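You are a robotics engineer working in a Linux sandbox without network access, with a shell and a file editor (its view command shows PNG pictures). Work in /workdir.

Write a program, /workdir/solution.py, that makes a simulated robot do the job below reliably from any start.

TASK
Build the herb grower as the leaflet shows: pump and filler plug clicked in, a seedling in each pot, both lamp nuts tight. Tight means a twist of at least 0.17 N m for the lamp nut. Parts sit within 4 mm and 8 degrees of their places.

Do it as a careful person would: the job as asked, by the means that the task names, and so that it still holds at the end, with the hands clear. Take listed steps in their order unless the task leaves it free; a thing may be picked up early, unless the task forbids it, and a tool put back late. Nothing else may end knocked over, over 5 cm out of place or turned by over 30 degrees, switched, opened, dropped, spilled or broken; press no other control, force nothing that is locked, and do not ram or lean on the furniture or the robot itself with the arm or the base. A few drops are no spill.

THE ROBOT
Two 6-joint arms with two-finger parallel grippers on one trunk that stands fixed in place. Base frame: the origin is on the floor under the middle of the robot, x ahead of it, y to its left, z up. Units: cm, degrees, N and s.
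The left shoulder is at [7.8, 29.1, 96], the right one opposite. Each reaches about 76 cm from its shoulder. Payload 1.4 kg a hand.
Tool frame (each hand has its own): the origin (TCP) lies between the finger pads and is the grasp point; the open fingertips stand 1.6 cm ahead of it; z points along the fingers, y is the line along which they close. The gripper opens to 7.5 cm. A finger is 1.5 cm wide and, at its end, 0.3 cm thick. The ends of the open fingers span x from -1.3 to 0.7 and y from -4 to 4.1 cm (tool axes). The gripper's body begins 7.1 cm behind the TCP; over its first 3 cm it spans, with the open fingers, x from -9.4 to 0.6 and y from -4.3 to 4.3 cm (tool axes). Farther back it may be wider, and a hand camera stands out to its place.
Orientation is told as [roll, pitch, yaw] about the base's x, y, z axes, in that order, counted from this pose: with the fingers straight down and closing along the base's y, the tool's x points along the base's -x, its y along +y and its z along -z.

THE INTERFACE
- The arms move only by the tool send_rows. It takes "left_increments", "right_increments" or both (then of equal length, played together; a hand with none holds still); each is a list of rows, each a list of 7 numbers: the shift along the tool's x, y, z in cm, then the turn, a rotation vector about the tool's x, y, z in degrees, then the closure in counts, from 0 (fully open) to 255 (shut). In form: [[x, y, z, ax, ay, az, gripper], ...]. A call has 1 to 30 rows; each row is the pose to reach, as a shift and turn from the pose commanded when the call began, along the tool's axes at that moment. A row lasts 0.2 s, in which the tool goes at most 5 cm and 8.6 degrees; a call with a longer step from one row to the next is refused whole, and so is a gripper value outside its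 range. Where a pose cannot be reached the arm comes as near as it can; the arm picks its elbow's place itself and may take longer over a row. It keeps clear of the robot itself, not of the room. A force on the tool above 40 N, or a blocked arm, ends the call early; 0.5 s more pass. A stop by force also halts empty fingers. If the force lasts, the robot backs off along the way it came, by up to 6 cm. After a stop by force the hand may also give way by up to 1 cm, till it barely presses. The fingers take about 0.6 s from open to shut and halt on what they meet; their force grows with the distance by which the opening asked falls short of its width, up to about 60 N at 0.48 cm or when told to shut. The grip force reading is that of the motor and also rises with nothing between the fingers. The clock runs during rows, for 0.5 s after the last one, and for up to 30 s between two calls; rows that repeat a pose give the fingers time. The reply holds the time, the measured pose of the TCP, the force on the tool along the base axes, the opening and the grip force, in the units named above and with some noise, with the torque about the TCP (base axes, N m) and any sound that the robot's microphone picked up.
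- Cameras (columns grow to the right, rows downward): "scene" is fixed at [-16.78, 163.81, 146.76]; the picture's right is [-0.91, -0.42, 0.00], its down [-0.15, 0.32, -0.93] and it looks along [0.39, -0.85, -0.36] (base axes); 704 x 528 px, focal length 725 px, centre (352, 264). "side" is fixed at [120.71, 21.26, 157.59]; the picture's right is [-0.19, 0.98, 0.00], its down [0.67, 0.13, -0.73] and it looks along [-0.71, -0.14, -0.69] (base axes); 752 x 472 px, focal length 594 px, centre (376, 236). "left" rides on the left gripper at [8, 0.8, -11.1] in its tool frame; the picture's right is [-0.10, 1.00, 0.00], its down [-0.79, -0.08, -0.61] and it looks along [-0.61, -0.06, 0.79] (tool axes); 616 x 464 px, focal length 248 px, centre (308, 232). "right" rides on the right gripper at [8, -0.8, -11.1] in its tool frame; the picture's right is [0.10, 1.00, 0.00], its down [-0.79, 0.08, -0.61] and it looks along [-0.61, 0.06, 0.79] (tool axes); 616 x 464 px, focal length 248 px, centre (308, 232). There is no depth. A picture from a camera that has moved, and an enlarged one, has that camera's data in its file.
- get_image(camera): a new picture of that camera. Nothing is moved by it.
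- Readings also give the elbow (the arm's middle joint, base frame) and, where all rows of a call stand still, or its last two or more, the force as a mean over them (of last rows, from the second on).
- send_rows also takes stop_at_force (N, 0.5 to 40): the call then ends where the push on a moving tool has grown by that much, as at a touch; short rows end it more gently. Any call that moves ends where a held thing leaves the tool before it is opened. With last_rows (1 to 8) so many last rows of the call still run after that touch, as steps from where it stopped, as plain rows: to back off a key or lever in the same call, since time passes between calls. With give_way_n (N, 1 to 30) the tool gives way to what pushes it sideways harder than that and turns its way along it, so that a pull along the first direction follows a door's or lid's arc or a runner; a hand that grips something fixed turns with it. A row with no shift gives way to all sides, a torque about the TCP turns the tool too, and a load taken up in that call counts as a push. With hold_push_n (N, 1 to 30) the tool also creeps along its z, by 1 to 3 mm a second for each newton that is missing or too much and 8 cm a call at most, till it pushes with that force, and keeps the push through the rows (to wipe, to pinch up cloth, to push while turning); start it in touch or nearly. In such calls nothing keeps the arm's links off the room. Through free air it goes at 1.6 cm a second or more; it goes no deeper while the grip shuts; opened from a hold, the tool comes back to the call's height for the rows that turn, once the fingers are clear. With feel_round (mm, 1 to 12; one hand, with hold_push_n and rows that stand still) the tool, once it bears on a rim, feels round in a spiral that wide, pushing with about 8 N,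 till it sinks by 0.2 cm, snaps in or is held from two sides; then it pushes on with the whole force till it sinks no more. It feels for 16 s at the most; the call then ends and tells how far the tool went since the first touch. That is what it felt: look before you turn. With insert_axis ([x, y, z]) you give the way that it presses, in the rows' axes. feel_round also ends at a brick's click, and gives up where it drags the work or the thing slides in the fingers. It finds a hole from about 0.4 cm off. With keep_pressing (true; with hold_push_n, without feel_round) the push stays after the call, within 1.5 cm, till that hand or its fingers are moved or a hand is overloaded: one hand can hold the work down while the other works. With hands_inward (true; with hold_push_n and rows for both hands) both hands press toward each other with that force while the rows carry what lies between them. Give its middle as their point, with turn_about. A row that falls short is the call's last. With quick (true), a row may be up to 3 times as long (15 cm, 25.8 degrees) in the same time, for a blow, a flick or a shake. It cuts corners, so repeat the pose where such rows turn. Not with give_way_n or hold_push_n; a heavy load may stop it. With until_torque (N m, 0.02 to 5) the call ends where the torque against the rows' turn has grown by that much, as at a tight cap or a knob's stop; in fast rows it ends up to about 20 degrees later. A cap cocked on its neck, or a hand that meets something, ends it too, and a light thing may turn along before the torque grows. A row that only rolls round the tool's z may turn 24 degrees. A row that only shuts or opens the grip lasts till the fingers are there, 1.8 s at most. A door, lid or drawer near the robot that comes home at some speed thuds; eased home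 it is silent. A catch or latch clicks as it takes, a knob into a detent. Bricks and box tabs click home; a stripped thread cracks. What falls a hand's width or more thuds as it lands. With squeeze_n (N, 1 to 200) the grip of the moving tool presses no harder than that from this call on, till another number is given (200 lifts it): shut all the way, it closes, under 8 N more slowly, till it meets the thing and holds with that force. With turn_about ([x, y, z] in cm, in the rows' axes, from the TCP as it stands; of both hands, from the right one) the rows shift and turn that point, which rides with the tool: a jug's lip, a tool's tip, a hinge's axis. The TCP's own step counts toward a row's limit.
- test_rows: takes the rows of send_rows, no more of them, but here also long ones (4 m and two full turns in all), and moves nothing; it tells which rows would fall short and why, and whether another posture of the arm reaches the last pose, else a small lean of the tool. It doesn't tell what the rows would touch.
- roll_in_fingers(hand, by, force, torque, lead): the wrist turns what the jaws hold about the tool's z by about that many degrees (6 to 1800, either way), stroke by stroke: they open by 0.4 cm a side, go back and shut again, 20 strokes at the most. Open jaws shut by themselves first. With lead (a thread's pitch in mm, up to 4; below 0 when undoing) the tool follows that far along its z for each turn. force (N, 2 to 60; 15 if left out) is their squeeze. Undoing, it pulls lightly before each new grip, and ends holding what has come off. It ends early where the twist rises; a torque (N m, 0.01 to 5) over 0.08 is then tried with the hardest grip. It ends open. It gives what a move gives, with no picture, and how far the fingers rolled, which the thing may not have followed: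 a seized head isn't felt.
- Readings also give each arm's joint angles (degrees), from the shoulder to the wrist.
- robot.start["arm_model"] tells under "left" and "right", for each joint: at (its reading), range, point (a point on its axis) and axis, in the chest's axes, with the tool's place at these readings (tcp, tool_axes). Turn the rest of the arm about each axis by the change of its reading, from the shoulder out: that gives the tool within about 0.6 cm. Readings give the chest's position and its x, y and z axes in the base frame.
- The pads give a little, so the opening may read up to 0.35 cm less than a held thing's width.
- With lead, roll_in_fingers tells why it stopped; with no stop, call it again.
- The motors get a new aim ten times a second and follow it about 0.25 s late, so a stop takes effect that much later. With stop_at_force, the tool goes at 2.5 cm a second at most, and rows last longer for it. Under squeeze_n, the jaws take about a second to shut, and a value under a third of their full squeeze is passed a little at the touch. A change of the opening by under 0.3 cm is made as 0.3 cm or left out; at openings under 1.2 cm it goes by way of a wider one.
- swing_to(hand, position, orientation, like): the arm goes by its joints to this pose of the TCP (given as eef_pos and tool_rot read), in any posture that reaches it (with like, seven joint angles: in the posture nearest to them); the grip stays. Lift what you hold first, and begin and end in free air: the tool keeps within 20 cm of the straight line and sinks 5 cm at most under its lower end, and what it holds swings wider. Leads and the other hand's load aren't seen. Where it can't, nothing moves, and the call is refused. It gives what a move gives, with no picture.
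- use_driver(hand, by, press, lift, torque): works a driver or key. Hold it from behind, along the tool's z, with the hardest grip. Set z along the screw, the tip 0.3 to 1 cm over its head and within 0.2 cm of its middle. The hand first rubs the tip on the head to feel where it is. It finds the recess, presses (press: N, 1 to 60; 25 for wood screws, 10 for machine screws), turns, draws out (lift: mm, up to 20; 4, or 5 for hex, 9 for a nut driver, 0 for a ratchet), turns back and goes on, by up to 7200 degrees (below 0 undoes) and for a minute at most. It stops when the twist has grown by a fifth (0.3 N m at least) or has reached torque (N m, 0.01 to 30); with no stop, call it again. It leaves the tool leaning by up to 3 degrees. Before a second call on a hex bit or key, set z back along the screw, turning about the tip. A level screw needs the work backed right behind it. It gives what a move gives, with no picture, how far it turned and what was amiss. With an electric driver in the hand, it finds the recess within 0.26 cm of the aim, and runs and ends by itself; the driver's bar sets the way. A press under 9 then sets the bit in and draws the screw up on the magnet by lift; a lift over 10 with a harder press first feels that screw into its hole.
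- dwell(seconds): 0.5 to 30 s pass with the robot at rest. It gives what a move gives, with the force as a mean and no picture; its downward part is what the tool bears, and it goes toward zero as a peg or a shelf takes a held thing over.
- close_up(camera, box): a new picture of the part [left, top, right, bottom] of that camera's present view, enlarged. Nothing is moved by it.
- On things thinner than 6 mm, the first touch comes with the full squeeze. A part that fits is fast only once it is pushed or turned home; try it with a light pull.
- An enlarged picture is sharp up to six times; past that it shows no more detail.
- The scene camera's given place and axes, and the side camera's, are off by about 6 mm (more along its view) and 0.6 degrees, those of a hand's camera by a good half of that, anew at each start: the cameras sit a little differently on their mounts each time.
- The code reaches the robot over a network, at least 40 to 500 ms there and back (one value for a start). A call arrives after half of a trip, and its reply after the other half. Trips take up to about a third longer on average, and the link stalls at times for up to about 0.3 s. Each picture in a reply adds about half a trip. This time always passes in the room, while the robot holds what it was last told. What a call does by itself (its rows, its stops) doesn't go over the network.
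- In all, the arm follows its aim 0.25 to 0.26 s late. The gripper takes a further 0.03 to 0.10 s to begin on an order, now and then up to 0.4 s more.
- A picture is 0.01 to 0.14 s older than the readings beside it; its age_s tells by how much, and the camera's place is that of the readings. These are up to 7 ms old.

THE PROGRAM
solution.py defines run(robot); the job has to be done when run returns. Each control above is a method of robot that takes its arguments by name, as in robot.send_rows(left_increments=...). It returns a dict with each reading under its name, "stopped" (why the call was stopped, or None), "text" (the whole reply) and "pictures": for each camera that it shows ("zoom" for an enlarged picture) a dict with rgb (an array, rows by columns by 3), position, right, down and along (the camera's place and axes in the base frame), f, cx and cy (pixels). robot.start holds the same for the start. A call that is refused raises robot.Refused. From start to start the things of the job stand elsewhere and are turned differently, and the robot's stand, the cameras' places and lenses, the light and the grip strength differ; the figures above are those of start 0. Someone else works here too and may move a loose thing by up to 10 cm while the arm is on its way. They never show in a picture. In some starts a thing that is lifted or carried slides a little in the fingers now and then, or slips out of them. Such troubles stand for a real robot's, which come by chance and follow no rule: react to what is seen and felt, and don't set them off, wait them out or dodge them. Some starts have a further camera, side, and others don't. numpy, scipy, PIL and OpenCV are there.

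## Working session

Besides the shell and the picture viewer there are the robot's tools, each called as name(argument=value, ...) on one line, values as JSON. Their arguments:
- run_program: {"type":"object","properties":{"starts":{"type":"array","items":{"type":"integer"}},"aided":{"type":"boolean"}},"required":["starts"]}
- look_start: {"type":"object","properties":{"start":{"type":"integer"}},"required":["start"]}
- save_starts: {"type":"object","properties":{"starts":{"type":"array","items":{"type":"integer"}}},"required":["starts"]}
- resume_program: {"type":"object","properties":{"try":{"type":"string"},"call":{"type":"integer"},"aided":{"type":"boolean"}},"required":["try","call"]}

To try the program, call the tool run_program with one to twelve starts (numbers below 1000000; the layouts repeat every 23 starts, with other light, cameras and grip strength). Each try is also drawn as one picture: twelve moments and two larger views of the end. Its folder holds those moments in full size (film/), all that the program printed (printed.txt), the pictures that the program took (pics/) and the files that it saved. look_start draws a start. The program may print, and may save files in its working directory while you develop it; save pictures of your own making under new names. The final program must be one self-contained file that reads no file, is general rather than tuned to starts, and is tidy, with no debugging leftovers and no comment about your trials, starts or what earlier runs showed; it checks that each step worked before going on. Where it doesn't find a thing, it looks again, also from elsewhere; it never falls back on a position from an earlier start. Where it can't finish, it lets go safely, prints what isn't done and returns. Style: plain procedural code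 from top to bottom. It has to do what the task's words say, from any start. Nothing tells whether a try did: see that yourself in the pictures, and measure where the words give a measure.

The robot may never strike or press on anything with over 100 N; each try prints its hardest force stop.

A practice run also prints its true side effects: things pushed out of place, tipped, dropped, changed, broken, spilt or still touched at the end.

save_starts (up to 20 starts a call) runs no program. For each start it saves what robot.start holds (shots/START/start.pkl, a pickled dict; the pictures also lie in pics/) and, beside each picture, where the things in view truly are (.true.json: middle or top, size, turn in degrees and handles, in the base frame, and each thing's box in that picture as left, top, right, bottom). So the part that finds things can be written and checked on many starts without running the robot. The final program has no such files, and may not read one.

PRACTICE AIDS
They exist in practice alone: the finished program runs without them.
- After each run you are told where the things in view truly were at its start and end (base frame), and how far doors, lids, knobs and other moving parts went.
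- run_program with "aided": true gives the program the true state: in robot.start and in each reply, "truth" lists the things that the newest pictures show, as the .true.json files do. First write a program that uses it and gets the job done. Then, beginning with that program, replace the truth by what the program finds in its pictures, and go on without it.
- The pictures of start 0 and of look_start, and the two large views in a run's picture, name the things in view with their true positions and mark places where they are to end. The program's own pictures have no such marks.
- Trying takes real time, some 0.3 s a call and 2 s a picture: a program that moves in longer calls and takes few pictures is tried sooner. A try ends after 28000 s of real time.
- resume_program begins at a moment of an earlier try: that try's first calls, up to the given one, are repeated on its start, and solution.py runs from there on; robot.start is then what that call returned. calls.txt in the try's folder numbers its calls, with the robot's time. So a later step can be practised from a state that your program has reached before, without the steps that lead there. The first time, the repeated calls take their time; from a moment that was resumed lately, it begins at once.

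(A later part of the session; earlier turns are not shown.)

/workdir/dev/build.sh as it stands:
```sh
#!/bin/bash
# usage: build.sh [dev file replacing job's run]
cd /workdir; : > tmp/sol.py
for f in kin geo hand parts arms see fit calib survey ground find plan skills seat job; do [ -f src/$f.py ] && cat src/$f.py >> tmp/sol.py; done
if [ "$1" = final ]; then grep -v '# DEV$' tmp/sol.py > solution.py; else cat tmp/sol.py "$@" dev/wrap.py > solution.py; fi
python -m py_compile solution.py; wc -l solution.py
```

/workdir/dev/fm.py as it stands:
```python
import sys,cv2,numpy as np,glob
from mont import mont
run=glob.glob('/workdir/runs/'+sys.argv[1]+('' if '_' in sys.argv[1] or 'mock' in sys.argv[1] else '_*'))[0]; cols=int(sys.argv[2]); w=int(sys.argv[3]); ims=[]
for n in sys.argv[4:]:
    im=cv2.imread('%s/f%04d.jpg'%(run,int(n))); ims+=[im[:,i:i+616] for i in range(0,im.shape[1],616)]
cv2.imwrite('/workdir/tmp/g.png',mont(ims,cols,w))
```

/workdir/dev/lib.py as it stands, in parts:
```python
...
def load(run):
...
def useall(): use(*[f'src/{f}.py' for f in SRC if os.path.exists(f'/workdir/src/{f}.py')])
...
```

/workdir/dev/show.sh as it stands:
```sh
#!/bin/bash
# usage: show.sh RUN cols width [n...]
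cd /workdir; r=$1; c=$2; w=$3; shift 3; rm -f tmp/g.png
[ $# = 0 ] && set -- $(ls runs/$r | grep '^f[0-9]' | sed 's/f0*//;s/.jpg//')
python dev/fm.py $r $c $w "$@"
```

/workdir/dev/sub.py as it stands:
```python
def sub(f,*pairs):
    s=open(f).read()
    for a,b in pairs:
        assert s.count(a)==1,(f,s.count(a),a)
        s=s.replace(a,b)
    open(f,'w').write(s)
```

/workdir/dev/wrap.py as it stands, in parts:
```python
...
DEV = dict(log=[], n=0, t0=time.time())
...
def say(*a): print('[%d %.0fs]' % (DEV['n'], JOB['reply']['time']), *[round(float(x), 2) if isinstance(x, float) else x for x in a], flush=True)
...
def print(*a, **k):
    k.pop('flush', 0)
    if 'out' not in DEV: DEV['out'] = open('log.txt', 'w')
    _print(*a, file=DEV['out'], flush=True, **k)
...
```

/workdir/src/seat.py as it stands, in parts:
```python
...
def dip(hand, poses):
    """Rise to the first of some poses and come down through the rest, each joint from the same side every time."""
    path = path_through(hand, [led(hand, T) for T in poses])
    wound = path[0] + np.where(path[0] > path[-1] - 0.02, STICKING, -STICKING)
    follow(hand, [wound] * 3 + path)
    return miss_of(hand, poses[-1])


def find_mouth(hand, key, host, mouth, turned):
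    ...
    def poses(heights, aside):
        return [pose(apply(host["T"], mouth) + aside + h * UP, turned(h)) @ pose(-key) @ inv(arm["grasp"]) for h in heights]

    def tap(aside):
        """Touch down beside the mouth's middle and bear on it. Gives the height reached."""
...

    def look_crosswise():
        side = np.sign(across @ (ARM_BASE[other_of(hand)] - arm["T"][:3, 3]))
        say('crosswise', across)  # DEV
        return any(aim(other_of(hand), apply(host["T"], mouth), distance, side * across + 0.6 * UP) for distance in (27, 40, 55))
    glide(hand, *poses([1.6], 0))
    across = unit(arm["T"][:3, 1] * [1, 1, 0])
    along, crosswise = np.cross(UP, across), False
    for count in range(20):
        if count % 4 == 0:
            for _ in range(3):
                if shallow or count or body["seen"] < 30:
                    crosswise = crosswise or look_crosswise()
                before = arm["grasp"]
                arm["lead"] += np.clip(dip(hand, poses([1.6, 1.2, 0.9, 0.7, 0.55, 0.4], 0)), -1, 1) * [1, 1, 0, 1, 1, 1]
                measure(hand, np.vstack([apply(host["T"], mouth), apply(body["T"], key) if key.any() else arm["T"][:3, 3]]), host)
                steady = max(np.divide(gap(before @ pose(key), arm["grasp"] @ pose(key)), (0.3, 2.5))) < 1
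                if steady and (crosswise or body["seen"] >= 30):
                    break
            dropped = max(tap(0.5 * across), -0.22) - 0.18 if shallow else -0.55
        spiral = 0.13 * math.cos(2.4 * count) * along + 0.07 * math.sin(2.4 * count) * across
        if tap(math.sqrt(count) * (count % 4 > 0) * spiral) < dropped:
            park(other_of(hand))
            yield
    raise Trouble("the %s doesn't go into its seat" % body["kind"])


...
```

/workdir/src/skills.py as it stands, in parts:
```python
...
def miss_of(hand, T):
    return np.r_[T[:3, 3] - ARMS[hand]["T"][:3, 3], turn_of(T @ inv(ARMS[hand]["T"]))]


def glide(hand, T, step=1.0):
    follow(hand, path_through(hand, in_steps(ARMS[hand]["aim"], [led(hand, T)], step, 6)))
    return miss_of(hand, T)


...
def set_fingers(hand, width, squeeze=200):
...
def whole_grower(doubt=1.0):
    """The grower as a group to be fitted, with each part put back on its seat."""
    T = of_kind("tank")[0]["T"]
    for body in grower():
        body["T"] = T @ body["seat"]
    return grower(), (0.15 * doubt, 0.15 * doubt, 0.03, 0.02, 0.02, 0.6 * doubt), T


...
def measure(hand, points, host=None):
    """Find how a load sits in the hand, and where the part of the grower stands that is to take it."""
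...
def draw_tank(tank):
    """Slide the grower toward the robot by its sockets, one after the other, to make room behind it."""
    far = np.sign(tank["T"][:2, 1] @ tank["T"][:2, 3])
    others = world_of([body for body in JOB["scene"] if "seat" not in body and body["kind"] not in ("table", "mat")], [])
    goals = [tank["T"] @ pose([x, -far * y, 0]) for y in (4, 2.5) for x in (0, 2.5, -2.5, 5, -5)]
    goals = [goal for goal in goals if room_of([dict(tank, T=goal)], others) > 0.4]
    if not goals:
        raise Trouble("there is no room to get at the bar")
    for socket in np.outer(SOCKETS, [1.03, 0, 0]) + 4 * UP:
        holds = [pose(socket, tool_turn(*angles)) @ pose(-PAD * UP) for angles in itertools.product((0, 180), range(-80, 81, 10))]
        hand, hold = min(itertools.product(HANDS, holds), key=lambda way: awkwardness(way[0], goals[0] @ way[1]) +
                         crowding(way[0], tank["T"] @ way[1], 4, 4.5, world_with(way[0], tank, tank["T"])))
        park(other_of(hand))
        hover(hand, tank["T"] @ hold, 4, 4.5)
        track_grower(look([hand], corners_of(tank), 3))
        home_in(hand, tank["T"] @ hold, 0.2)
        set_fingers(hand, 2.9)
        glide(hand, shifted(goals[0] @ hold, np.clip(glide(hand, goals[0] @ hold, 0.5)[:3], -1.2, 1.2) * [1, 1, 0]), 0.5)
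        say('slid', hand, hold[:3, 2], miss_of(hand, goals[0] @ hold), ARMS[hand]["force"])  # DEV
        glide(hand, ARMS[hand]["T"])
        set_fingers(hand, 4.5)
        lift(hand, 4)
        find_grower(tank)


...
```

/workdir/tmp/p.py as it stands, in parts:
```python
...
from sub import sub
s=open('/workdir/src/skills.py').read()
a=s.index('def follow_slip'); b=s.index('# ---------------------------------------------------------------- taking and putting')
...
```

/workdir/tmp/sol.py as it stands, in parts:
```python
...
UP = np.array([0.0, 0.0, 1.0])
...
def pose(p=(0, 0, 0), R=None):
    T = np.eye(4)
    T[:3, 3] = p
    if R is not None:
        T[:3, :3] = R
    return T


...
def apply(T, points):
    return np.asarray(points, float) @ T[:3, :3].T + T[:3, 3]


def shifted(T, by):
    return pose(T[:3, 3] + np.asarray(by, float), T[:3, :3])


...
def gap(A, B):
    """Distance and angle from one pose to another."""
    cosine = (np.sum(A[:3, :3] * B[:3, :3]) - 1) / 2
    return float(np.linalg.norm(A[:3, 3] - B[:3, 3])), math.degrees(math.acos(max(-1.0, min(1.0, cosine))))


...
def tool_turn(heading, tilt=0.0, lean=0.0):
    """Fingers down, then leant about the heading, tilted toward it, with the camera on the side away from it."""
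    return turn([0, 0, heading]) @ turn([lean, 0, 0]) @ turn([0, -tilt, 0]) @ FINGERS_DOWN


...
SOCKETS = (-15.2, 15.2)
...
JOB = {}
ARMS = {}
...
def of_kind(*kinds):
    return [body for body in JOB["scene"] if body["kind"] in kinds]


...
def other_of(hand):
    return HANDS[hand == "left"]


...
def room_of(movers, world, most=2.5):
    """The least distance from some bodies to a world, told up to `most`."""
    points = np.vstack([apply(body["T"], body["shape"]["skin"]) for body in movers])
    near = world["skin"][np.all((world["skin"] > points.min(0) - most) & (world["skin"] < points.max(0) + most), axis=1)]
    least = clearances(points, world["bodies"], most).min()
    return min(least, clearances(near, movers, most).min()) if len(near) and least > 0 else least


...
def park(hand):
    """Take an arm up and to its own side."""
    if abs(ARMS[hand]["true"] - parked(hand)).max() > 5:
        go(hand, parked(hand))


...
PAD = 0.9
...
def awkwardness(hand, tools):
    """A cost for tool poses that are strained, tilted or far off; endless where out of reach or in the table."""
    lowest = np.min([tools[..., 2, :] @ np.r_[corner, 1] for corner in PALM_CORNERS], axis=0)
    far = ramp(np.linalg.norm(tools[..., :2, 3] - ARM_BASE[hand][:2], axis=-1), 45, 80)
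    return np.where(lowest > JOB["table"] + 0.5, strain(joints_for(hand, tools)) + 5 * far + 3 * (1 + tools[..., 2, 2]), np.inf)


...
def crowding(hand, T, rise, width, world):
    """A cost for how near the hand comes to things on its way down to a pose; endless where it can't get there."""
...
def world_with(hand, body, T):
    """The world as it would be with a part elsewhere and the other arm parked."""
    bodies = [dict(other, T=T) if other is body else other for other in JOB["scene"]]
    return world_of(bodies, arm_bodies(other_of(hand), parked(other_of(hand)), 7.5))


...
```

```bash
cd /workdir/dev && python - <<'EOF'
from sub import sub
sub('/workdir/src/skills.py',
('''        hand, hold = min(itertools.product(HANDS, holds), key=lambda way: awkwardness(way[0], goals[0] @ way[1]) +
                         crowding(way[0], tank["T"] @ way[1], 4, 4.5, world_with(way[0], tank, tank["T"])))
''','''        ways = [(awkwardness(hand, goal @ hold) + crowding(hand, tank["T"] @ hold, 4, 4.5, world), hand, hold)
                for hand in HANDS for world in [world_with(hand, tank, tank["T"])] for hold in holds]
        cost, hand, hold = min(ways, key=lambda way: way[0])
        if cost == np.inf:
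            continue
'''),
('''    goals = [tank["T"] @ pose([x, -far * y, 0]) for y in (4, 2.5) for x in (0, 2.5, -2.5, 5, -5)]
    goals = [goal for goal in goals if room_of([dict(tank, T=goal)], others) > 0.4]
    if not goals:
''','''    goals = (tank["T"] @ pose([x, -far * y, 0]) for y in (4, 2.5) for x in (0, 2.5, -2.5, 5, -5))
    goal = next((goal for goal in goals if room_of([dict(tank, T=goal)], others) > 0.4), None)
    if goal is None:
'''),
('''        glide(hand, shifted(goals[0] @ hold, np.clip(glide(hand, goals[0] @ hold, 0.5)[:3], -1.2, 1.2) * [1, 1, 0]), 0.5)
        say('slid', hand, hold[:3, 2], miss_of(hand, goals[0] @ hold), ARMS[hand]["force"])  # DEV
''','''        glide(hand, shifted(goal @ hold, np.clip(glide(hand, goal @ hold, 0.5)[:3], -1.2, 1.2) * [1, 1, 0]), 0.5)
        say('slid', hand, hold[:3, 2], miss_of(hand, goal @ hold), ARMS[hand]["force"])  # DEV
'''))
EOF
cd /workdir; echo "RESUME=('051_start42', 511)" > dev/y4.py; dev/build.sh dev/y4.py; sed -n 509,513p runs/051_start42/calls.txt | cut -c1-150
```

```text
2561 solution.py
509 975.5 s send_rows
510 975.7 s close_up
511 976.0 s close_up
512 977.5 s close_up
513 977.8 s close_up
```

resume_program(try="051_start42", call=511, aided=true)

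```text
start 42: the program ran to its end; ended at 1826 s after 368 calls; force stops 0; side effects: none; picture: runs/052_start42/film.png
truly, at the start (base frame, cm): grower tank middle [52.0, 7.5, 77.9], turned -90.0 degrees; pot deck middle [64.5, 34.5, 76.4], turned -90.0 degrees; grow pot middle [43.3, 54.6, 76.1], turned 88.0 degrees; seedling plug middle [41.8, -43.3, 77.3], turned 122.0 degrees; grow pot middle [54.6, 35.8, 77.0], turned 103.0 degrees; seedling plug middle [37.3, -24.2, 77.3], turned -57.0 degrees; grow pot middle [42.5, 12.5, 77.0], turned -10.0 degrees; seedling plug middle [61.6, -40.1, 75.5], turned -171.0 degrees; grow pot middle [35.0, 27.0, 75.8], turned -77.0 degrees; seedling plug middle [51.0, -12.9, 78.2], turned -64.0 degrees; lamp post middle [60.6, -22.5, 76.4], turned -90.0 degrees; lamp post middle [60.6, -29.0, 76.4], turned -90.0 degrees; lamp bar middle [66.8, 0.0, 75.7], turned -90.0 degrees; water pump middle [53.6, 54.6, 75.3], turned -16.0 degrees; filler plug middle [37.9, 35.3, 75.0], turned 79.0 degrees; lamp nut middle [39.1, -34.0, 75.5], turned -127.0 degrees
truly, at the end (base frame, cm): grower tank middle [53.6, 3.7, 77.9], turned -102.0 degrees; pot deck middle [53.6, 3.7, 81.7], turned -102.0 degrees; grow pot middle [52.7, -1.4, 80.2], turned 47.0 degrees; seedling plug middle [54.8, 8.8, 81.8], turned 103.0 degrees; grow pot middle [54.8, 8.8, 80.2], turned 2.0 degrees; seedling plug middle [55.7, 14.1, 81.8], turned -52.0 degrees; grow pot middle [51.6, -6.7, 80.2], turned -19.0 degrees; seedling plug middle [51.7, -6.8, 81.8], turned 17.0 degrees; grow pot middle [55.7, 14.1, 80.2], turned -7.0 degrees; seedling plug middle [52.8, -1.4, 81.8], turned -95.0 degrees; lamp post middle [56.7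, 18.6, 85.9], turned -106.0 degrees; lamp post middle [50.5, -11.2, 85.9], turned -106.0 degrees; lamp bar middle [53.6, 3.6, 93.1], turned -101.0 degrees; water pump middle [53.6, 3.7, 77.9], turned 175.0 degrees; filler plug middle [53.6, 3.7, 83.6], turned 153.0 degrees; lamp nut middle [56.7, 18.6, 94.2], turned 108.0 degrees
real 1813 s, cpu 544 s, 446 MB
```

```bash
cd /workdir && grep -E "slid|grower|draw|pulled|TROUBLE|take|arc |nut height|turned|END|FINAL|seat " runs/052_start42/log.txt | cut -c1-170
```

```text
   draw 61.0 right [ 69.53 -15.64  76.3   64.93 -15.63  76.3 ] [ 0.31  0.75 -0.59] [ 0.    0.   -9.88] [  5.  78.  42.  28.  46. 101.]
[520 1001s] pulled [-0.23  0.05 -0.5  -0.25  2.78 -0.05] [4.7 1.5 0. ]
[531 1026s] slid right [ 0.87  0.   -0.5 ] [-0.64  0.14 -0.37 -0.38  4.95 -0.09] [5.  0.4 0.1]
[539 1034s] grower 1899 [54.81  3.39] 1893 [54.8  3.4] 1887 [54.8  3.4] 1883 [54.8   3.41] 1881 [54.8  3.4] 1375 [55.03  4.35] 1184 [55.44  3.27] 928 [56.48  3.95] 828 [5
[539 1034s] TROUBLE the tank stood too near the bar
   draw 56.4 right [ 65.81 -15.71  76.64  63.23 -15.38  76.64] [ 0.3   0.5  -0.81] [-0.    0.   -4.94] [10. 72. 43. 40. 26. 79.]
[549 1093s] pulled [-0.06  0.09 -0.25 -0.12  1.82  0.11] [4.9 0.  0.5]
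[552 1096s] take bar right 56.24 [63.94 -0.05 75.61] tilt 0 tool [ 0.09  0.49 -0.87] rest False
[586 1154s] TROUBLE the bar isn't on both studs
[606 1206s] slid right [ 0.87  0.   -0.5 ] [-1.69  1.18 -0.33  3.05  5.18  3.86] [ 3.3 -6.7  2.2]
[614 1216s] grower 1765 [53.73  3.58] 1731 [53.73  3.58] 1728 [53.73  3.58] 1047 [54.17  3.36] 823 [54.05  3.09] 691 [54.11  5.08] 618 [52.96  3.91] 578 [52.4   3.91] 567
[614 1216s] TROUBLE the tank stood too near the bar
[616 1216s] take bar right 51.81 [63.87  0.12 75.62] tilt 0 tool [ 0.14  0.76 -0.63] rest False
[649 1299s] seat bar [ 0.02 -0.07 -0.1 ] [-0.37  0.1  -0.61]
[651 1299s] take nut right 44.4 [ 39.02 -33.94  75.42] tilt 0 tool [ 0.12  0.23 -0.97] rest [43.79  3.21 74.83]
[669 1347s] take nut left 22.59 [43.78  3.16 75.43] tilt 0 tool [ 0.62  0.18 -0.77] rest False
[708 1422s] seat nut [0.16 0.17 0.1 ] [ 0.73 -0.07  0.05]
[708 1422s] arc left 415 280 [ 0.77  0.   -0.64]
[712 1429s] nut height [0.12 0.08 0.63] centre [56.76 18.47 94.31]
[715 1437s] turned 135 [-0.03  0.16  0.21  0.06 -0.17  0.62] [-7.7 -1.5 -2.6] [-0.01 -0.01  0.09] 2.35
[717 1444s] turned 270 [-0.04 -0.09  0.24 -0.28 -0.08  0.5 ] [-0.8  0.6 -1. ] [ 0.03 -0.02  0.01] 2.39
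[719 1451s] turned 405 [-0.05  0.03  0.28 -0.1  -0.34  0.27] [-3.9 -2.6 -2.3] [-0.06 -0.05  0.02] 2.44
[721 1458s] turned 540 [-0.    0.09  0.31 -0.09 -0.4   0.23] [ 3.6 -0.6  0.7] [-0.01  0.02 -0.03] 2.39
[723 1466s] turned 675 [-0.09  0.03  0.29 -0.21  0.    0.71] [-1.6 -1.5 -1.9] [-0.03 -0.05  0.02] 2.35
[726 1467s] nut height [-0.04  0.01  0.4 ] centre [56.82 18.66 94.12]
[729 1476s] turned 810 [-0.05  0.04  0.15 -0.02  0.18  0.53] [ 3.7 -0.2  0.7] [0.01 0.02 0.03] 2.39
[731 1483s] turned 945 [-0.06  0.05  0.25 -0.19 -0.31  0.47] [ 3.1 -0.1 -0.2] [-0.03 -0.06  0.  ] 2.44
[733 1490s] turned 1080 [-0.03  0.13  0.33 -0.18 -0.36  0.35] [-2.4 -1.3 -2.7] [-0.03 -0.03  0.04] 2.35
[735 1498s] turned 1215 [-0.04  0.07  0.43 -0.75 -0.21  0.58] [-3.5 -0.6 -2. ] [-0.02 -0.05  0.05] 2.41
[737 1505s] turned 1350 [ 0.    0.12  0.19 -0.12 -0.22  0.29] [-3.6 -1.3 -2.4] [-0.03 -0.07  0.  ] 2.44
[740 1506s] nut height [0.07 0.05 0.23] centre [56.81 18.65 93.93]
[743 1515s] turned 1485 [ 0.09  0.14  0.18  0.18 -0.14  0.4 ] [-2.6 -1.6 -2.3] [-0.02 -0.02  0.03] 2.35
[745 1522s] turned 1620 [-0.08  0.13  0.34 -0.05 -0.07  0.43] [-4.1 -0.7 -0.8] [-0.08 -0.07  0.03] 2.39
[747 1530s] turned 1755 [-0.09  0.15  0.34  0.04 -0.05  0.43] [-6.7 -2.5 -2. ] [-0.04  0.    0.07] 2.44
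[749 1537s] turned 1890 [ 0.05  0.09  0.23  0.11 -0.28  0.34] [-3.2 -1.9 -2.5] [-0.04 -0.05  0.05] 2.37
[751 1544s] turned 2025 [-0.08  0.28  0.18 -0.04 -0.13  0.61] [ 2.7 -1.5 -1. ] [-0.02 -0.04  0.01] 2.38
[754 1545s] nut height [0.04 0.07 0.05] centre [56.78 18.56 93.75]
[757 1555s] turned 2160 [ 0.06 -0.09  0.17 -0.45 -0.51  0.13] [-1.9  0.2 -1. ] [-0.01  0.02  0.11] 2.44
[759 1562s] turned 2295 [ 0.09  0.    0.16 -0.42 -0.3   0.29] [-0.1 -0.1  0.2] [-0.05  0.05  0.07] 2.44
[761 1569s] turned 2430 [ 0.04 -0.13  0.12 -0.39 -0.36  0.17] [ 0.2  0.  -0.6] [0.01 0.04 0.09] 2.44
[763 1576s] turned 2565 [ 0.02 -0.08  0.15 -0.   -0.56 -0.15] [-7.2 -2.2 -1.3] [ 0.04 -0.09  0.06] 2.44
[775 1588s] take nut right 21.64 [ 49.59 -39.62  74.52] tilt 0 tool [ 0.66  0.26 -0.71] rest False
[805 1651s] seat nut [-0.08  0.03 -0.03] [ 0.39  0.49 -0.27]
[805 1651s] arc right 455 315 [ 0.77  0.   -0.64]
[808 1658s] nut height [-0.06  0.03  0.59] centre [ 50.55 -11.22  94.26]
[811 1666s] turned 140 [-0.05  0.04  0.08 -0.24 -0.2  -0.05] [-2.9 -2.9 -2.4] [ 0.04 -0.08  0.02] 2.35
[813 1673s] turned 280 [ 0.07 -0.04  0.08 -0.61 -0.08 -0.23] [ 0.3 -0.4 -0.7] [0.   0.   0.07] 2.37
[815 1681s] turned 420 [ 0.   -0.06 -0.   -0.29  0.01 -0.19] [-3.7 -3.7 -2.7] [-0.01 -0.07  0.05] 2.39
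[817 1689s] turned 560 [-0.05  0.   -0.15 -0.43  0.03 -0.08] [3.9 3.6 2.5] [0.01 0.13 0.03] 2.42
[819 1696s] turned 700 [-0.06  0.08 -0.08 -0.54 -0.15  0.1 ] [-2.9 -4.4 -2.4] [ 0.03 -0.08 -0.03] 2.44
[821 1698s] nut height [-0.06  0.03  0.39] centre [ 50.6  -11.2   94.06]
[824 1707s] turned 840 [ 0.01 -0.07  0.23 -0.44 -0.4   0.11] [-0.9 -2.6 -2.9] [ 0.09 -0.07  0.01] 2.42
[826 1714s] turned 980 [ 0.1  -0.01  0.08 -0.48 -0.35  0.03] [-0.5 -2.2  0.1] [-0.01 -0.04  0.04] 2.39
[828 1722s] turned 1120 [ 0.01 -0.06 -0.06 -0.34 -0.24 -0.37] [-3.8 -4.4  0.1] [0.06 0.02 0.06] 2.34
[830 1729s] turned 1260 [ 0.06 -0.05  0.   -0.41 -0.29 -0.07] [-0.6 -1.7 -0.6] [0.03 0.04 0.05] 2.34
[832 1737s] turned 1400 [-0.04  0.06 -0.04 -0.39 -0.02 -0.11] [-1.  -2.1 -1.1] [ 0.02 -0.08  0.02] 2.37
[834 1738s] nut height [-0.07  0.03  0.2 ] centre [ 50.74 -11.27  93.87]
[837 1747s] turned 1540 [-0.03  0.02  0.   -0.09 -0.54 -0.11] [-2.8 -2.4 -1.5] [0.08 0.09 0.08] 2.41
[839 1754s] turned 1680 [ 0.1  -0.11  0.15 -0.57 -0.44 -0.36] [-3.7 -4.8 -0.2] [ 0.02 -0.02  0.06] 2.44
[841 1762s] turned 1820 [ 0.02  0.05 -0.06 -0.26 -0.34 -0.12] [-3.3 -3.1 -0.1] [ 0.06 -0.11  0.05] 2.44
[843 1770s] turned 1960 [ 0.08 -0.08 -0.05 -0.69 -0.45 -0.13] [-3.2 -3.7 -2.4] [-0.01 -0.01  0.01] 2.39
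[845 1777s] turned 2100 [-0.1   0.2  -0.13 -0.36 -0.09 -0.13] [-1.6 -1.  -0.5] [-0.05  0.    0.07] 2.37
[847 1778s] nut height [-0.06  0.03  0.01] centre [ 50.59 -11.19  93.68]
[850 1787s] turned 2240 [ 0.19 -0.18  0.   -0.5  -0.83 -0.77] [-4.6 -2.1 -1.8] [-0.03 -0.05  0.04] 2.37
[852 1794s] turned 2380 [-0.05  0.12  0.03 -0.18 -0.11 -0.18] [-1.1 -2.9 -1.6] [ 0.   -0.04  0.03] 2.37
[877 1825s] END 0
FINAL plug [0.  0.  8.7] 0 | pot [10.6  0.2  5.3] 0 | pot [5.2 0.2 5.3] 0 | pot [-5.2  0.1  5.3] 0 | pot [-10.6  -0.1   5.3] 0 | tank [0. 0. 3.] 0 | bar [ 0.1  0.  18.2] 
```

```bash
cd /workdir && export OMP_NUM_THREADS=1 && cat > dev/t45.py <<'EOF'
from lib import *
useall()
J,A=pickle.load(open(sys.argv[1],'rb')); JOB.update(J); ARMS.update(A)
tank=of_kind('tank')[0]; T0=tank['T']
for dx,dy in ((0,0),(2,4),(1,12),(1,-5)):
  tank['T']=shifted(T0,np.array([dx,dy,0.])); whole_grower()
  for x in SOCKETS:
    out=[]
    for hand in HANDS:
        world=world_with(hand,tank,tank['T'])
        for ang in itertools.product((0,180),range(-80,81,10),(0,-12,12,-24,24)):
            T=tank['T']@pose([1.03*x,0,4],tool_turn(*ang))@pose(-PAD*UP)
            a=awkwardness(hand,T)+awkwardness(hand,shifted(T,np.array([-4.,0,0])))
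            if a<np.inf:
                c=crowding(hand,T,4,4.5,world)
                if c<np.inf: out.append((round(float(a/2+c),1),hand[0],ang))
    print(apply(tank['T'],[x,0,0]).round(),sorted(out)[:4])
EOF
python dev/t45.py runs/051_start42/state_511.pkl;  awk -F'[][ ]' '$2>=560 && $2<=600' runs/052_start42/log.txt | grep -v home | cut -c1-200
```

```text
[ 56. -12.  75.] [(5.8, 'r', (180, -30, 12)), (5.9, 'r', (180, -40, 12)), (6.8, 'r', (0, 60, 0)), (6.8, 'r', (180, -20, 12))]
[56. 19. 75.] [(5.2, 'l', (0, -50, 0)), (6.0, 'l', (0, -30, -12)), (6.1, 'l', (0, -40, -12)), (7.1, 'l', (180, 60, 0))]
[58. -8. 75.] [(4.7, 'r', (0, 60, 0)), (6.3, 'r', (180, -30, 12)), (6.5, 'r', (180, -40, 12)), (7.3, 'r', (180, -20, 12))]
[58. 23. 75.] [(6.2, 'l', (0, -40, -12)), (6.2, 'l', (0, -30, -12)), (8.1, 'l', (0, -20, -12)), (9.7, 'l', (0, -40, -24))]
[57.  0. 75.] [(5.1, 'r', (0, 60, 0)), (7.4, 'r', (180, -50, 0)), (8.0, 'r', (180, -40, 12)), (8.1, 'r', (180, -30, 12))]
[57. 31. 75.] [(6.0, 'l', (0, -30, -12)), (6.1, 'l', (0, -40, -12)), (7.9, 'l', (0, -20, -12)), (9.5, 'l', (0, -40, -24))]
[ 57. -17.  75.] [(4.2, 'r', (0, 60, 0)), (5.7, 'r', (180, -30, 12)), (5.8, 'r', (180, -40, 12)), (6.7, 'r', (180, -20, 12))]
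[57. 14. 75.] [(5.5, 'l', (0, -50, 0)), (6.3, 'l', (0, -30, -12)), (6.4, 'l', (0, -40, -12)), (7.4, 'l', (180, 60, 0))]
[560 1112s]    fingers 3.74 52.5 [-0.31  0.13  0.91]
[561 1113s]    fingers 3.74 52.6 [1.93 0.49 1.87]
[562 1115s] kept holding bar
[563 1120s] resync (0.8069154168015261, 1.6222540582867948)
[566 1121s]   refit bar n627 m0.99 w0.99 err [ 0.02  0.01 -0.12] tilt 8.1/8 | tank n152 m0.91 w0.64 err [ 0.3  -0.16 -0.05] tilt 0.1/0 |
[566 1121s]   slip? held 0.99
[569 1127s]   refit bar n35 m0.97 w0.56 err [ 0.03  0.1  -0.1 ] tilt 8.0/8 | post n0 m0.00 w0.00 err [ 0.09  0.12 -0.09] tilt 0.1/0 |
[569 1127s]   slip? held 0.74
[571 1132s]  peck [0. 0.] touch [-0.07 -0.18 -0.53] landed [-0.12 -0.25 -1.65] [ 1.4  0.4 -0.5]
[571 1132s] kept first stud
[574 1136s]   refit bar n179 m0.90 w0.70 err [-0.07 -0.06 -0.08] tilt 8.9/9 | post n180 m0.71 w0.58 err [ 0.12 -0.03 -0.06] tilt 0.1/1 |
[574 1136s]   slip? held 0.90
[576 1141s]  peck [0. 0.] touch [0.01 0.18 0.09] landed [-0.1  -0.06 -1.33] [2.4 0.2 1.6]
[578 1141s]   refit bar n643 m0.96 w0.89 err [ 0.06 -0.07 -0.14] tilt 8.6/8 | tank n202 m0.86 w0.63 err [ 0.21 -0.1  -0.09] tilt 0.1/0 |
[578 1141s]   slip? held 0.96
[578 1141s] threaded [-1.78 -0.01]
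[580 1148s]  peck [ 0.04 -0.1 ] touch [-0.11  0.01  0.16] landed [ 0.03 -0.42 -1.39] [ 2.3 -0.3  1.5]
[582 1148s]   refit bar n627 m0.35 w0.29 err [ 0.16 -0.14 -1.06] tilt 8.3/8 | tank n223 m0.88 w0.66 err [ 0.3  -0.11 -0.1 ] tilt 0.1/0 |
[582 1148s]   slip? held 0.35
[582 1148s]   SLIPPED 0.96 (1.4169227231599741, 5.188676307035902)
[582 1148s]   refit bar n623 m0.96 w0.86 err [ 0.08 -0.06 -0.12] tilt 8.6/8 | tank n163 m0.88 w0.65 err [ 0.33 -0.16 -0.1 ] tilt 0.1/0 |
[582 1148s] threaded [-1.72  0.  ]
[584 1154s]  peck [-0.1   0.03] touch [-0.12 -0.02  0.14] landed [-0.06 -0.34 -1.38] [ 0.2 -0.2  1.6]
[586 1154s]   refit bar n619 m0.96 w0.84 err [ 0.08 -0.15 -0.18] tilt 8.8/9 | tank n179 m0.88 w0.65 err [ 0.3  -0.15 -0.13] tilt 0.1/0 |
[586 1154s]   slip? held 0.96
[586 1154s] threaded [-1.73 -0.04]
[586 1154s] TROUBLE the bar isn't on both studs
[586 1154s] kept STEP
[590 1160s]   refit tank n177 m0.71 w0.64 err [ 0.24 -0.26 -0.13] tilt 0.1/0 |
[590 1160s] WATCH tank 177 0.71 0.64 | deck 374 0.96 0.95 | plug 48 0.94 0.66 | pot 53 0.96 0.64 | pot 58 0.92 0.64 | pot 44 0.93 0.84 | pot 53 0.96 0.68 | pump 0 0.00 0.00 | seedling 29 0.90 0.59 | s
[591 1168s] resync (0.7211805423250215, 1.897761443360106)
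[593 1169s]   refit bar n157 m0.99 w0.79 err [-0.12  0.24  0.12] tilt 2.5/3 |
[593 1169s]   slip? held 0.99
[597 1174s]    fingers 5.33 0.1 [-2.55 -0.44  0.66]
[599 1176s]   refit bar n231 m0.99 w0.75 err [-0.13  0.22 -0.08] tilt 0.6/0 |
```

```bash
cd /workdir/dev && python - <<'EOF'
from sub import sub
sub('/workdir/src/skills.py',
('''        holds = [pose(socket, tool_turn(*angles)) @ pose(-PAD * UP) for angles in itertools.product((0, 180), range(-80, 81, 10))]
''','''        holds = [pose(socket, tool_turn(*angles)) @ pose(-PAD * UP)
                 for angles in itertools.product((0, 180), range(-60, 61, 10), (0, -12, 12))]
'''),
('''        set_fingers(hand, 2.9)
''','''        set_fingers(hand, 3.3)
'''))
sub('/workdir/src/seat.py',
('''    for count in range(20):
        if count % 4 == 0:
            for _ in range(3):
                if shallow or count or body["seen"] < 30:
                    crosswise = crosswise or look_crosswise()
                before = arm["grasp"]
                arm["lead"] += np.clip(dip(hand, poses([1.6, 1.2, 0.9, 0.7, 0.55, 0.4], 0)), -1, 1) * [1, 1, 0, 1, 1, 1]
                measure(hand, np.vstack([apply(host["T"], mouth), apply(body["T"], key) if key.any() else arm["T"][:3, 3]]), host)
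                steady = max(np.divide(gap(before @ pose(key), arm["grasp"] @ pose(key)), (0.3, 2.5))) < 1
                if steady and (crosswise or body["seen"] >= 30):
                    break
            dropped = max(tap(0.5 * across), -0.22) - 0.18 if shallow else -0.55
        spiral = 0.13 * math.cos(2.4 * count) * along + 0.07 * math.sin(2.4 * count) * across
        if tap(math.sqrt(count) * (count % 4 > 0) * spiral) < dropped:
            park(other_of(hand))
            yield
''','''    for first in range(0, 20, 4):
        for _ in range(3):
            if shallow or first or body["seen"] < 30:
                crosswise = crosswise or look_crosswise()
            before = arm["grasp"]
            arm["lead"] += np.clip(dip(hand, poses([1.6, 1.2, 0.9, 0.7, 0.55, 0.4], 0)), -1, 1) * [1, 1, 0, 1, 1, 1]
            measure(hand, np.vstack([apply(host["T"], mouth), apply(body["T"], key) if key.any() else arm["T"][:3, 3]]), host)
            steady = max(np.divide(gap(before @ pose(key), arm["grasp"] @ pose(key)), (0.3, 2.5))) < 1
            if steady and (crosswise or body["seen"] >= 30):
                break
        dropped = max(tap(0.5 * across), -0.22) - 0.18 if shallow else -0.55
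        spiral = [math.sqrt(count) * (count > first) * (0.13 * math.cos(2.4 * count) * along + 0.07 * math.sin(2.4 * count) * across)
                  for count in range(first, first + 4)]
        if any(tap(aside) < dropped for aside in spiral):
            park(other_of(hand))
            crosswise = False
            yield
'''))
EOF
cd /workdir;  awk -F'[][ ]' '$2>=540 && $2<=553' runs/051_start34/log.txt | cut -c1-200; grep -B6 "post isn't where" runs/051_start28/log.txt | cut -c1-200
```

```text
[540 974s]    home [ 0.09  0.11 -0.15  0.13 -0.27  0.31] [-3.8 -0.3  0.1]
[541 976s]    home [ 0.03  0.14 -0.13  0.19 -0.36  0.27] [-1.6  0.4 -0.3]
[543 979s] pulled [-0.55  0.07 -1.1  -0.27  4.57 -0.23] [ 2.7 -0.5  0.7]
[546 982s]   refit bar n389 m0.91 w0.87 err [-0.14  0.21 -0.14] tilt 0.0/0 |
[546 982s] take bar right 38.6 [63.86  0.31 75.56] tilt 0 tool [ 0.14  0.75 -0.64] rest False
[549 986s]   refit bar n442 m1.00 w0.97 err [-0.03  0.11 -0.14] tilt 0.5/0 |
[550 987s]    home [ 0.07 -0.07 -0.16 -0.01 -0.02 -0.34] [-3.2 -0.1  0.2]
[550 987s] TROUBLE a pose is out of the right arm's reach
[550 987s] kept STEP
[553 989s]   refit tank n492 m0.53 w0.54 err [-0.13 -0.06 -0.08] tilt 0.0/0 |
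[553 989s] WATCH tank 492 0.53 0.54 | deck 426 0.98 0.97 | plug 62 0.95 0.93 | pot 77 0.91 0.78 | pot 95 0.86 0.82 | pot 79 0.93 0.88 | pot 59 0.98 0.66 | pump 0 0.00 0.00 | seedling 31 0.88 0.91 | se
[553 989s] take bar right 42.34 [63.97  0.21 75.56] tilt 0 tool [ 0.13  0.75 -0.64] rest False
[471 972s]   refit post n156 m0.99 w0.94 err [-0.22 -0.07 -0.03] tilt 90.6/91 |
[471 972s]   slip? held 0.85
[472 974s]    home [-0.16  0.18  0.09  0.3   0.64  0.09] [ 0.2 -0.1 -0.7]
[473 976s]    home [-0.03  0.13  0.18  0.36 -0.08  0.01] [ 0.7  0.6 -0.7]
[475 978s]    fingers 2.8 0.1 [-1.26 -1.42  1.1 ]
[477 980s]   refit post n232 m0.85 w0.13 err [-0.51 -0.03  0.01] tilt 90.1/90 |
[477 980s] TROUBLE the post isn't where it was
Trouble: the post isn't where it was
--
      [20.57 66.52 76.54] 4 post 94 g17.3 s0.69 m0.70| post 89 g16.5 s0.66 m0.55| post 93 g16.0 s0.65 m0.55|
[488 998s] looked 4 missing [] post err [-0.05 -0.27  0.81] tilt 90.0/90
[488 998s] site [56.95 31.91 75.52] 21.06 21.06
[488 998s] site [55.37 10.44 75.52] 22.39 22.39
[488 998s] take post left 22.31 [20.55 66.53 76.41] tilt 90 tool [ 0.51 -0.26 -0.82] rest False
[491 1020s]   refit post n216 m0.83 w0.27 err [-0.49 -0.02  0.8 ] tilt 89.7/90 |
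[491 1020s] TROUBLE the post isn't where it was
Trouble: the post isn't where it was
```

```bash
cd /workdir && awk -F'[][ ]' '$2>=491 && $2<=520' runs/051_start28/log.txt | grep -v -E "WATCH|fingers" | cut -c1-160 | head -14; dev/show.sh 051_start28 2 616 477 491
```

```text
[491 1020s]   refit post n216 m0.83 w0.27 err [-0.49 -0.02  0.8 ] tilt 89.7/90 |
[491 1020s] TROUBLE the post isn't where it was
[491 1020s] kept STEP
[493 1020s]   refit tank n453 m0.78 w0.56 err [-0.04 -0.13  0.08] tilt 0.1/0 |
[501 1036s] looked 4 missing [] post err [-0.05 -0.18  0.02] tilt 90.0/90
[501 1036s] site [56.95 31.91 75.52] 21.06 21.06
[501 1036s] site [55.37 10.44 75.52] 22.39 22.39
[501 1036s] take post left 23.25 [20.55 66.62 75.62] tilt 90 tool [ 0.51 -0.26 -0.82] rest False
[504 1058s]   refit post n216 m0.94 w0.77 err [-0.07 -0.19  0.01] tilt 89.8/90 |
[505 1060s]    home [ 0.03  0.01 -0.27 -0.22 -0.09  0.15] [-1.   3.8 -0.7]
[506 1062s]    home [ 0.05  0.04 -0.42 -0.43 -0.1   0.07] [-0.1  0.1 -0.5]
[507 1062s]    home [ 0.16 -0.04  0.04  0.02 -0.06  0.08] [ 0.8 -1.   0.6]
[508 1064s]    home [ 0.03 -0.05 -0.01 -0.02 -0.04  0.12] [0.2 0.  0.5]
[511 1068s] kept holding post
```

View /workdir/tmp/g.png

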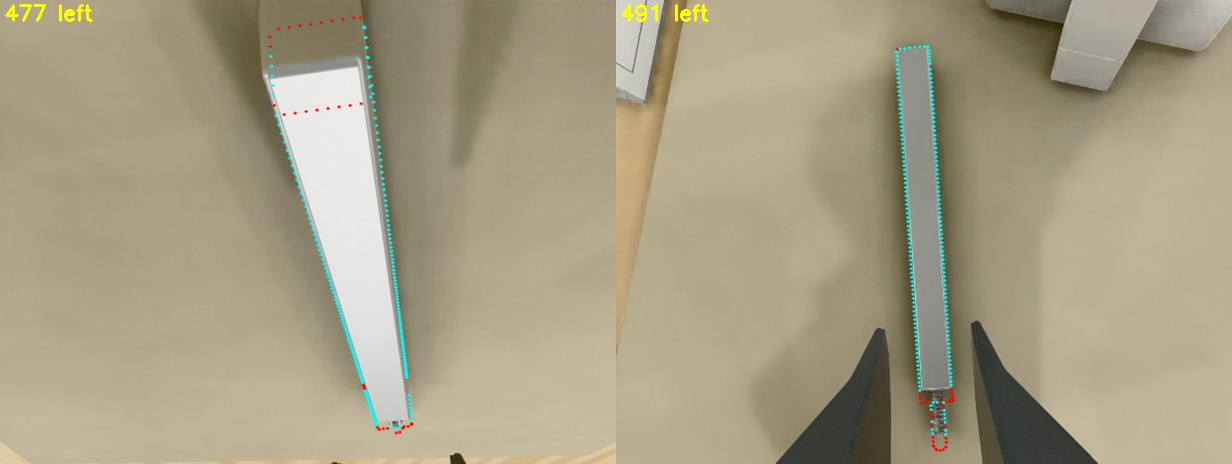

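```bash
cd /workdir && dev/build.sh final && python -m pyflakes solution.py 2>&1 | head; dev/build.sh; export OMP_NUM_THREADS=1; timeout 500 python dev/mock.py 0 0 2>&1 | tail -3; grep -E "TROUBLE|Error|END" runs/mock0/log.txt | head -5; df -h /workdir | tail -1; du -sh runs
```

```text
2450 solution.py
python3.13: No module named pyflakes
2562 solution.py
real 297 s, cpu 296 s, 217 MB
[122 186s] TROUBLE the deck doesn't sit on its seat
[193 305s] TROUBLE the deck doesn't go into its seat
[198 308s] TROUBLE the deck can't be put down
[224 342s] TROUBLE the deck doesn't sit on its seat
[292 453s] TROUBLE the deck doesn't go into its seat
/dev/vda        252G  6.8G   75G   9% /
5.1G	runs
```

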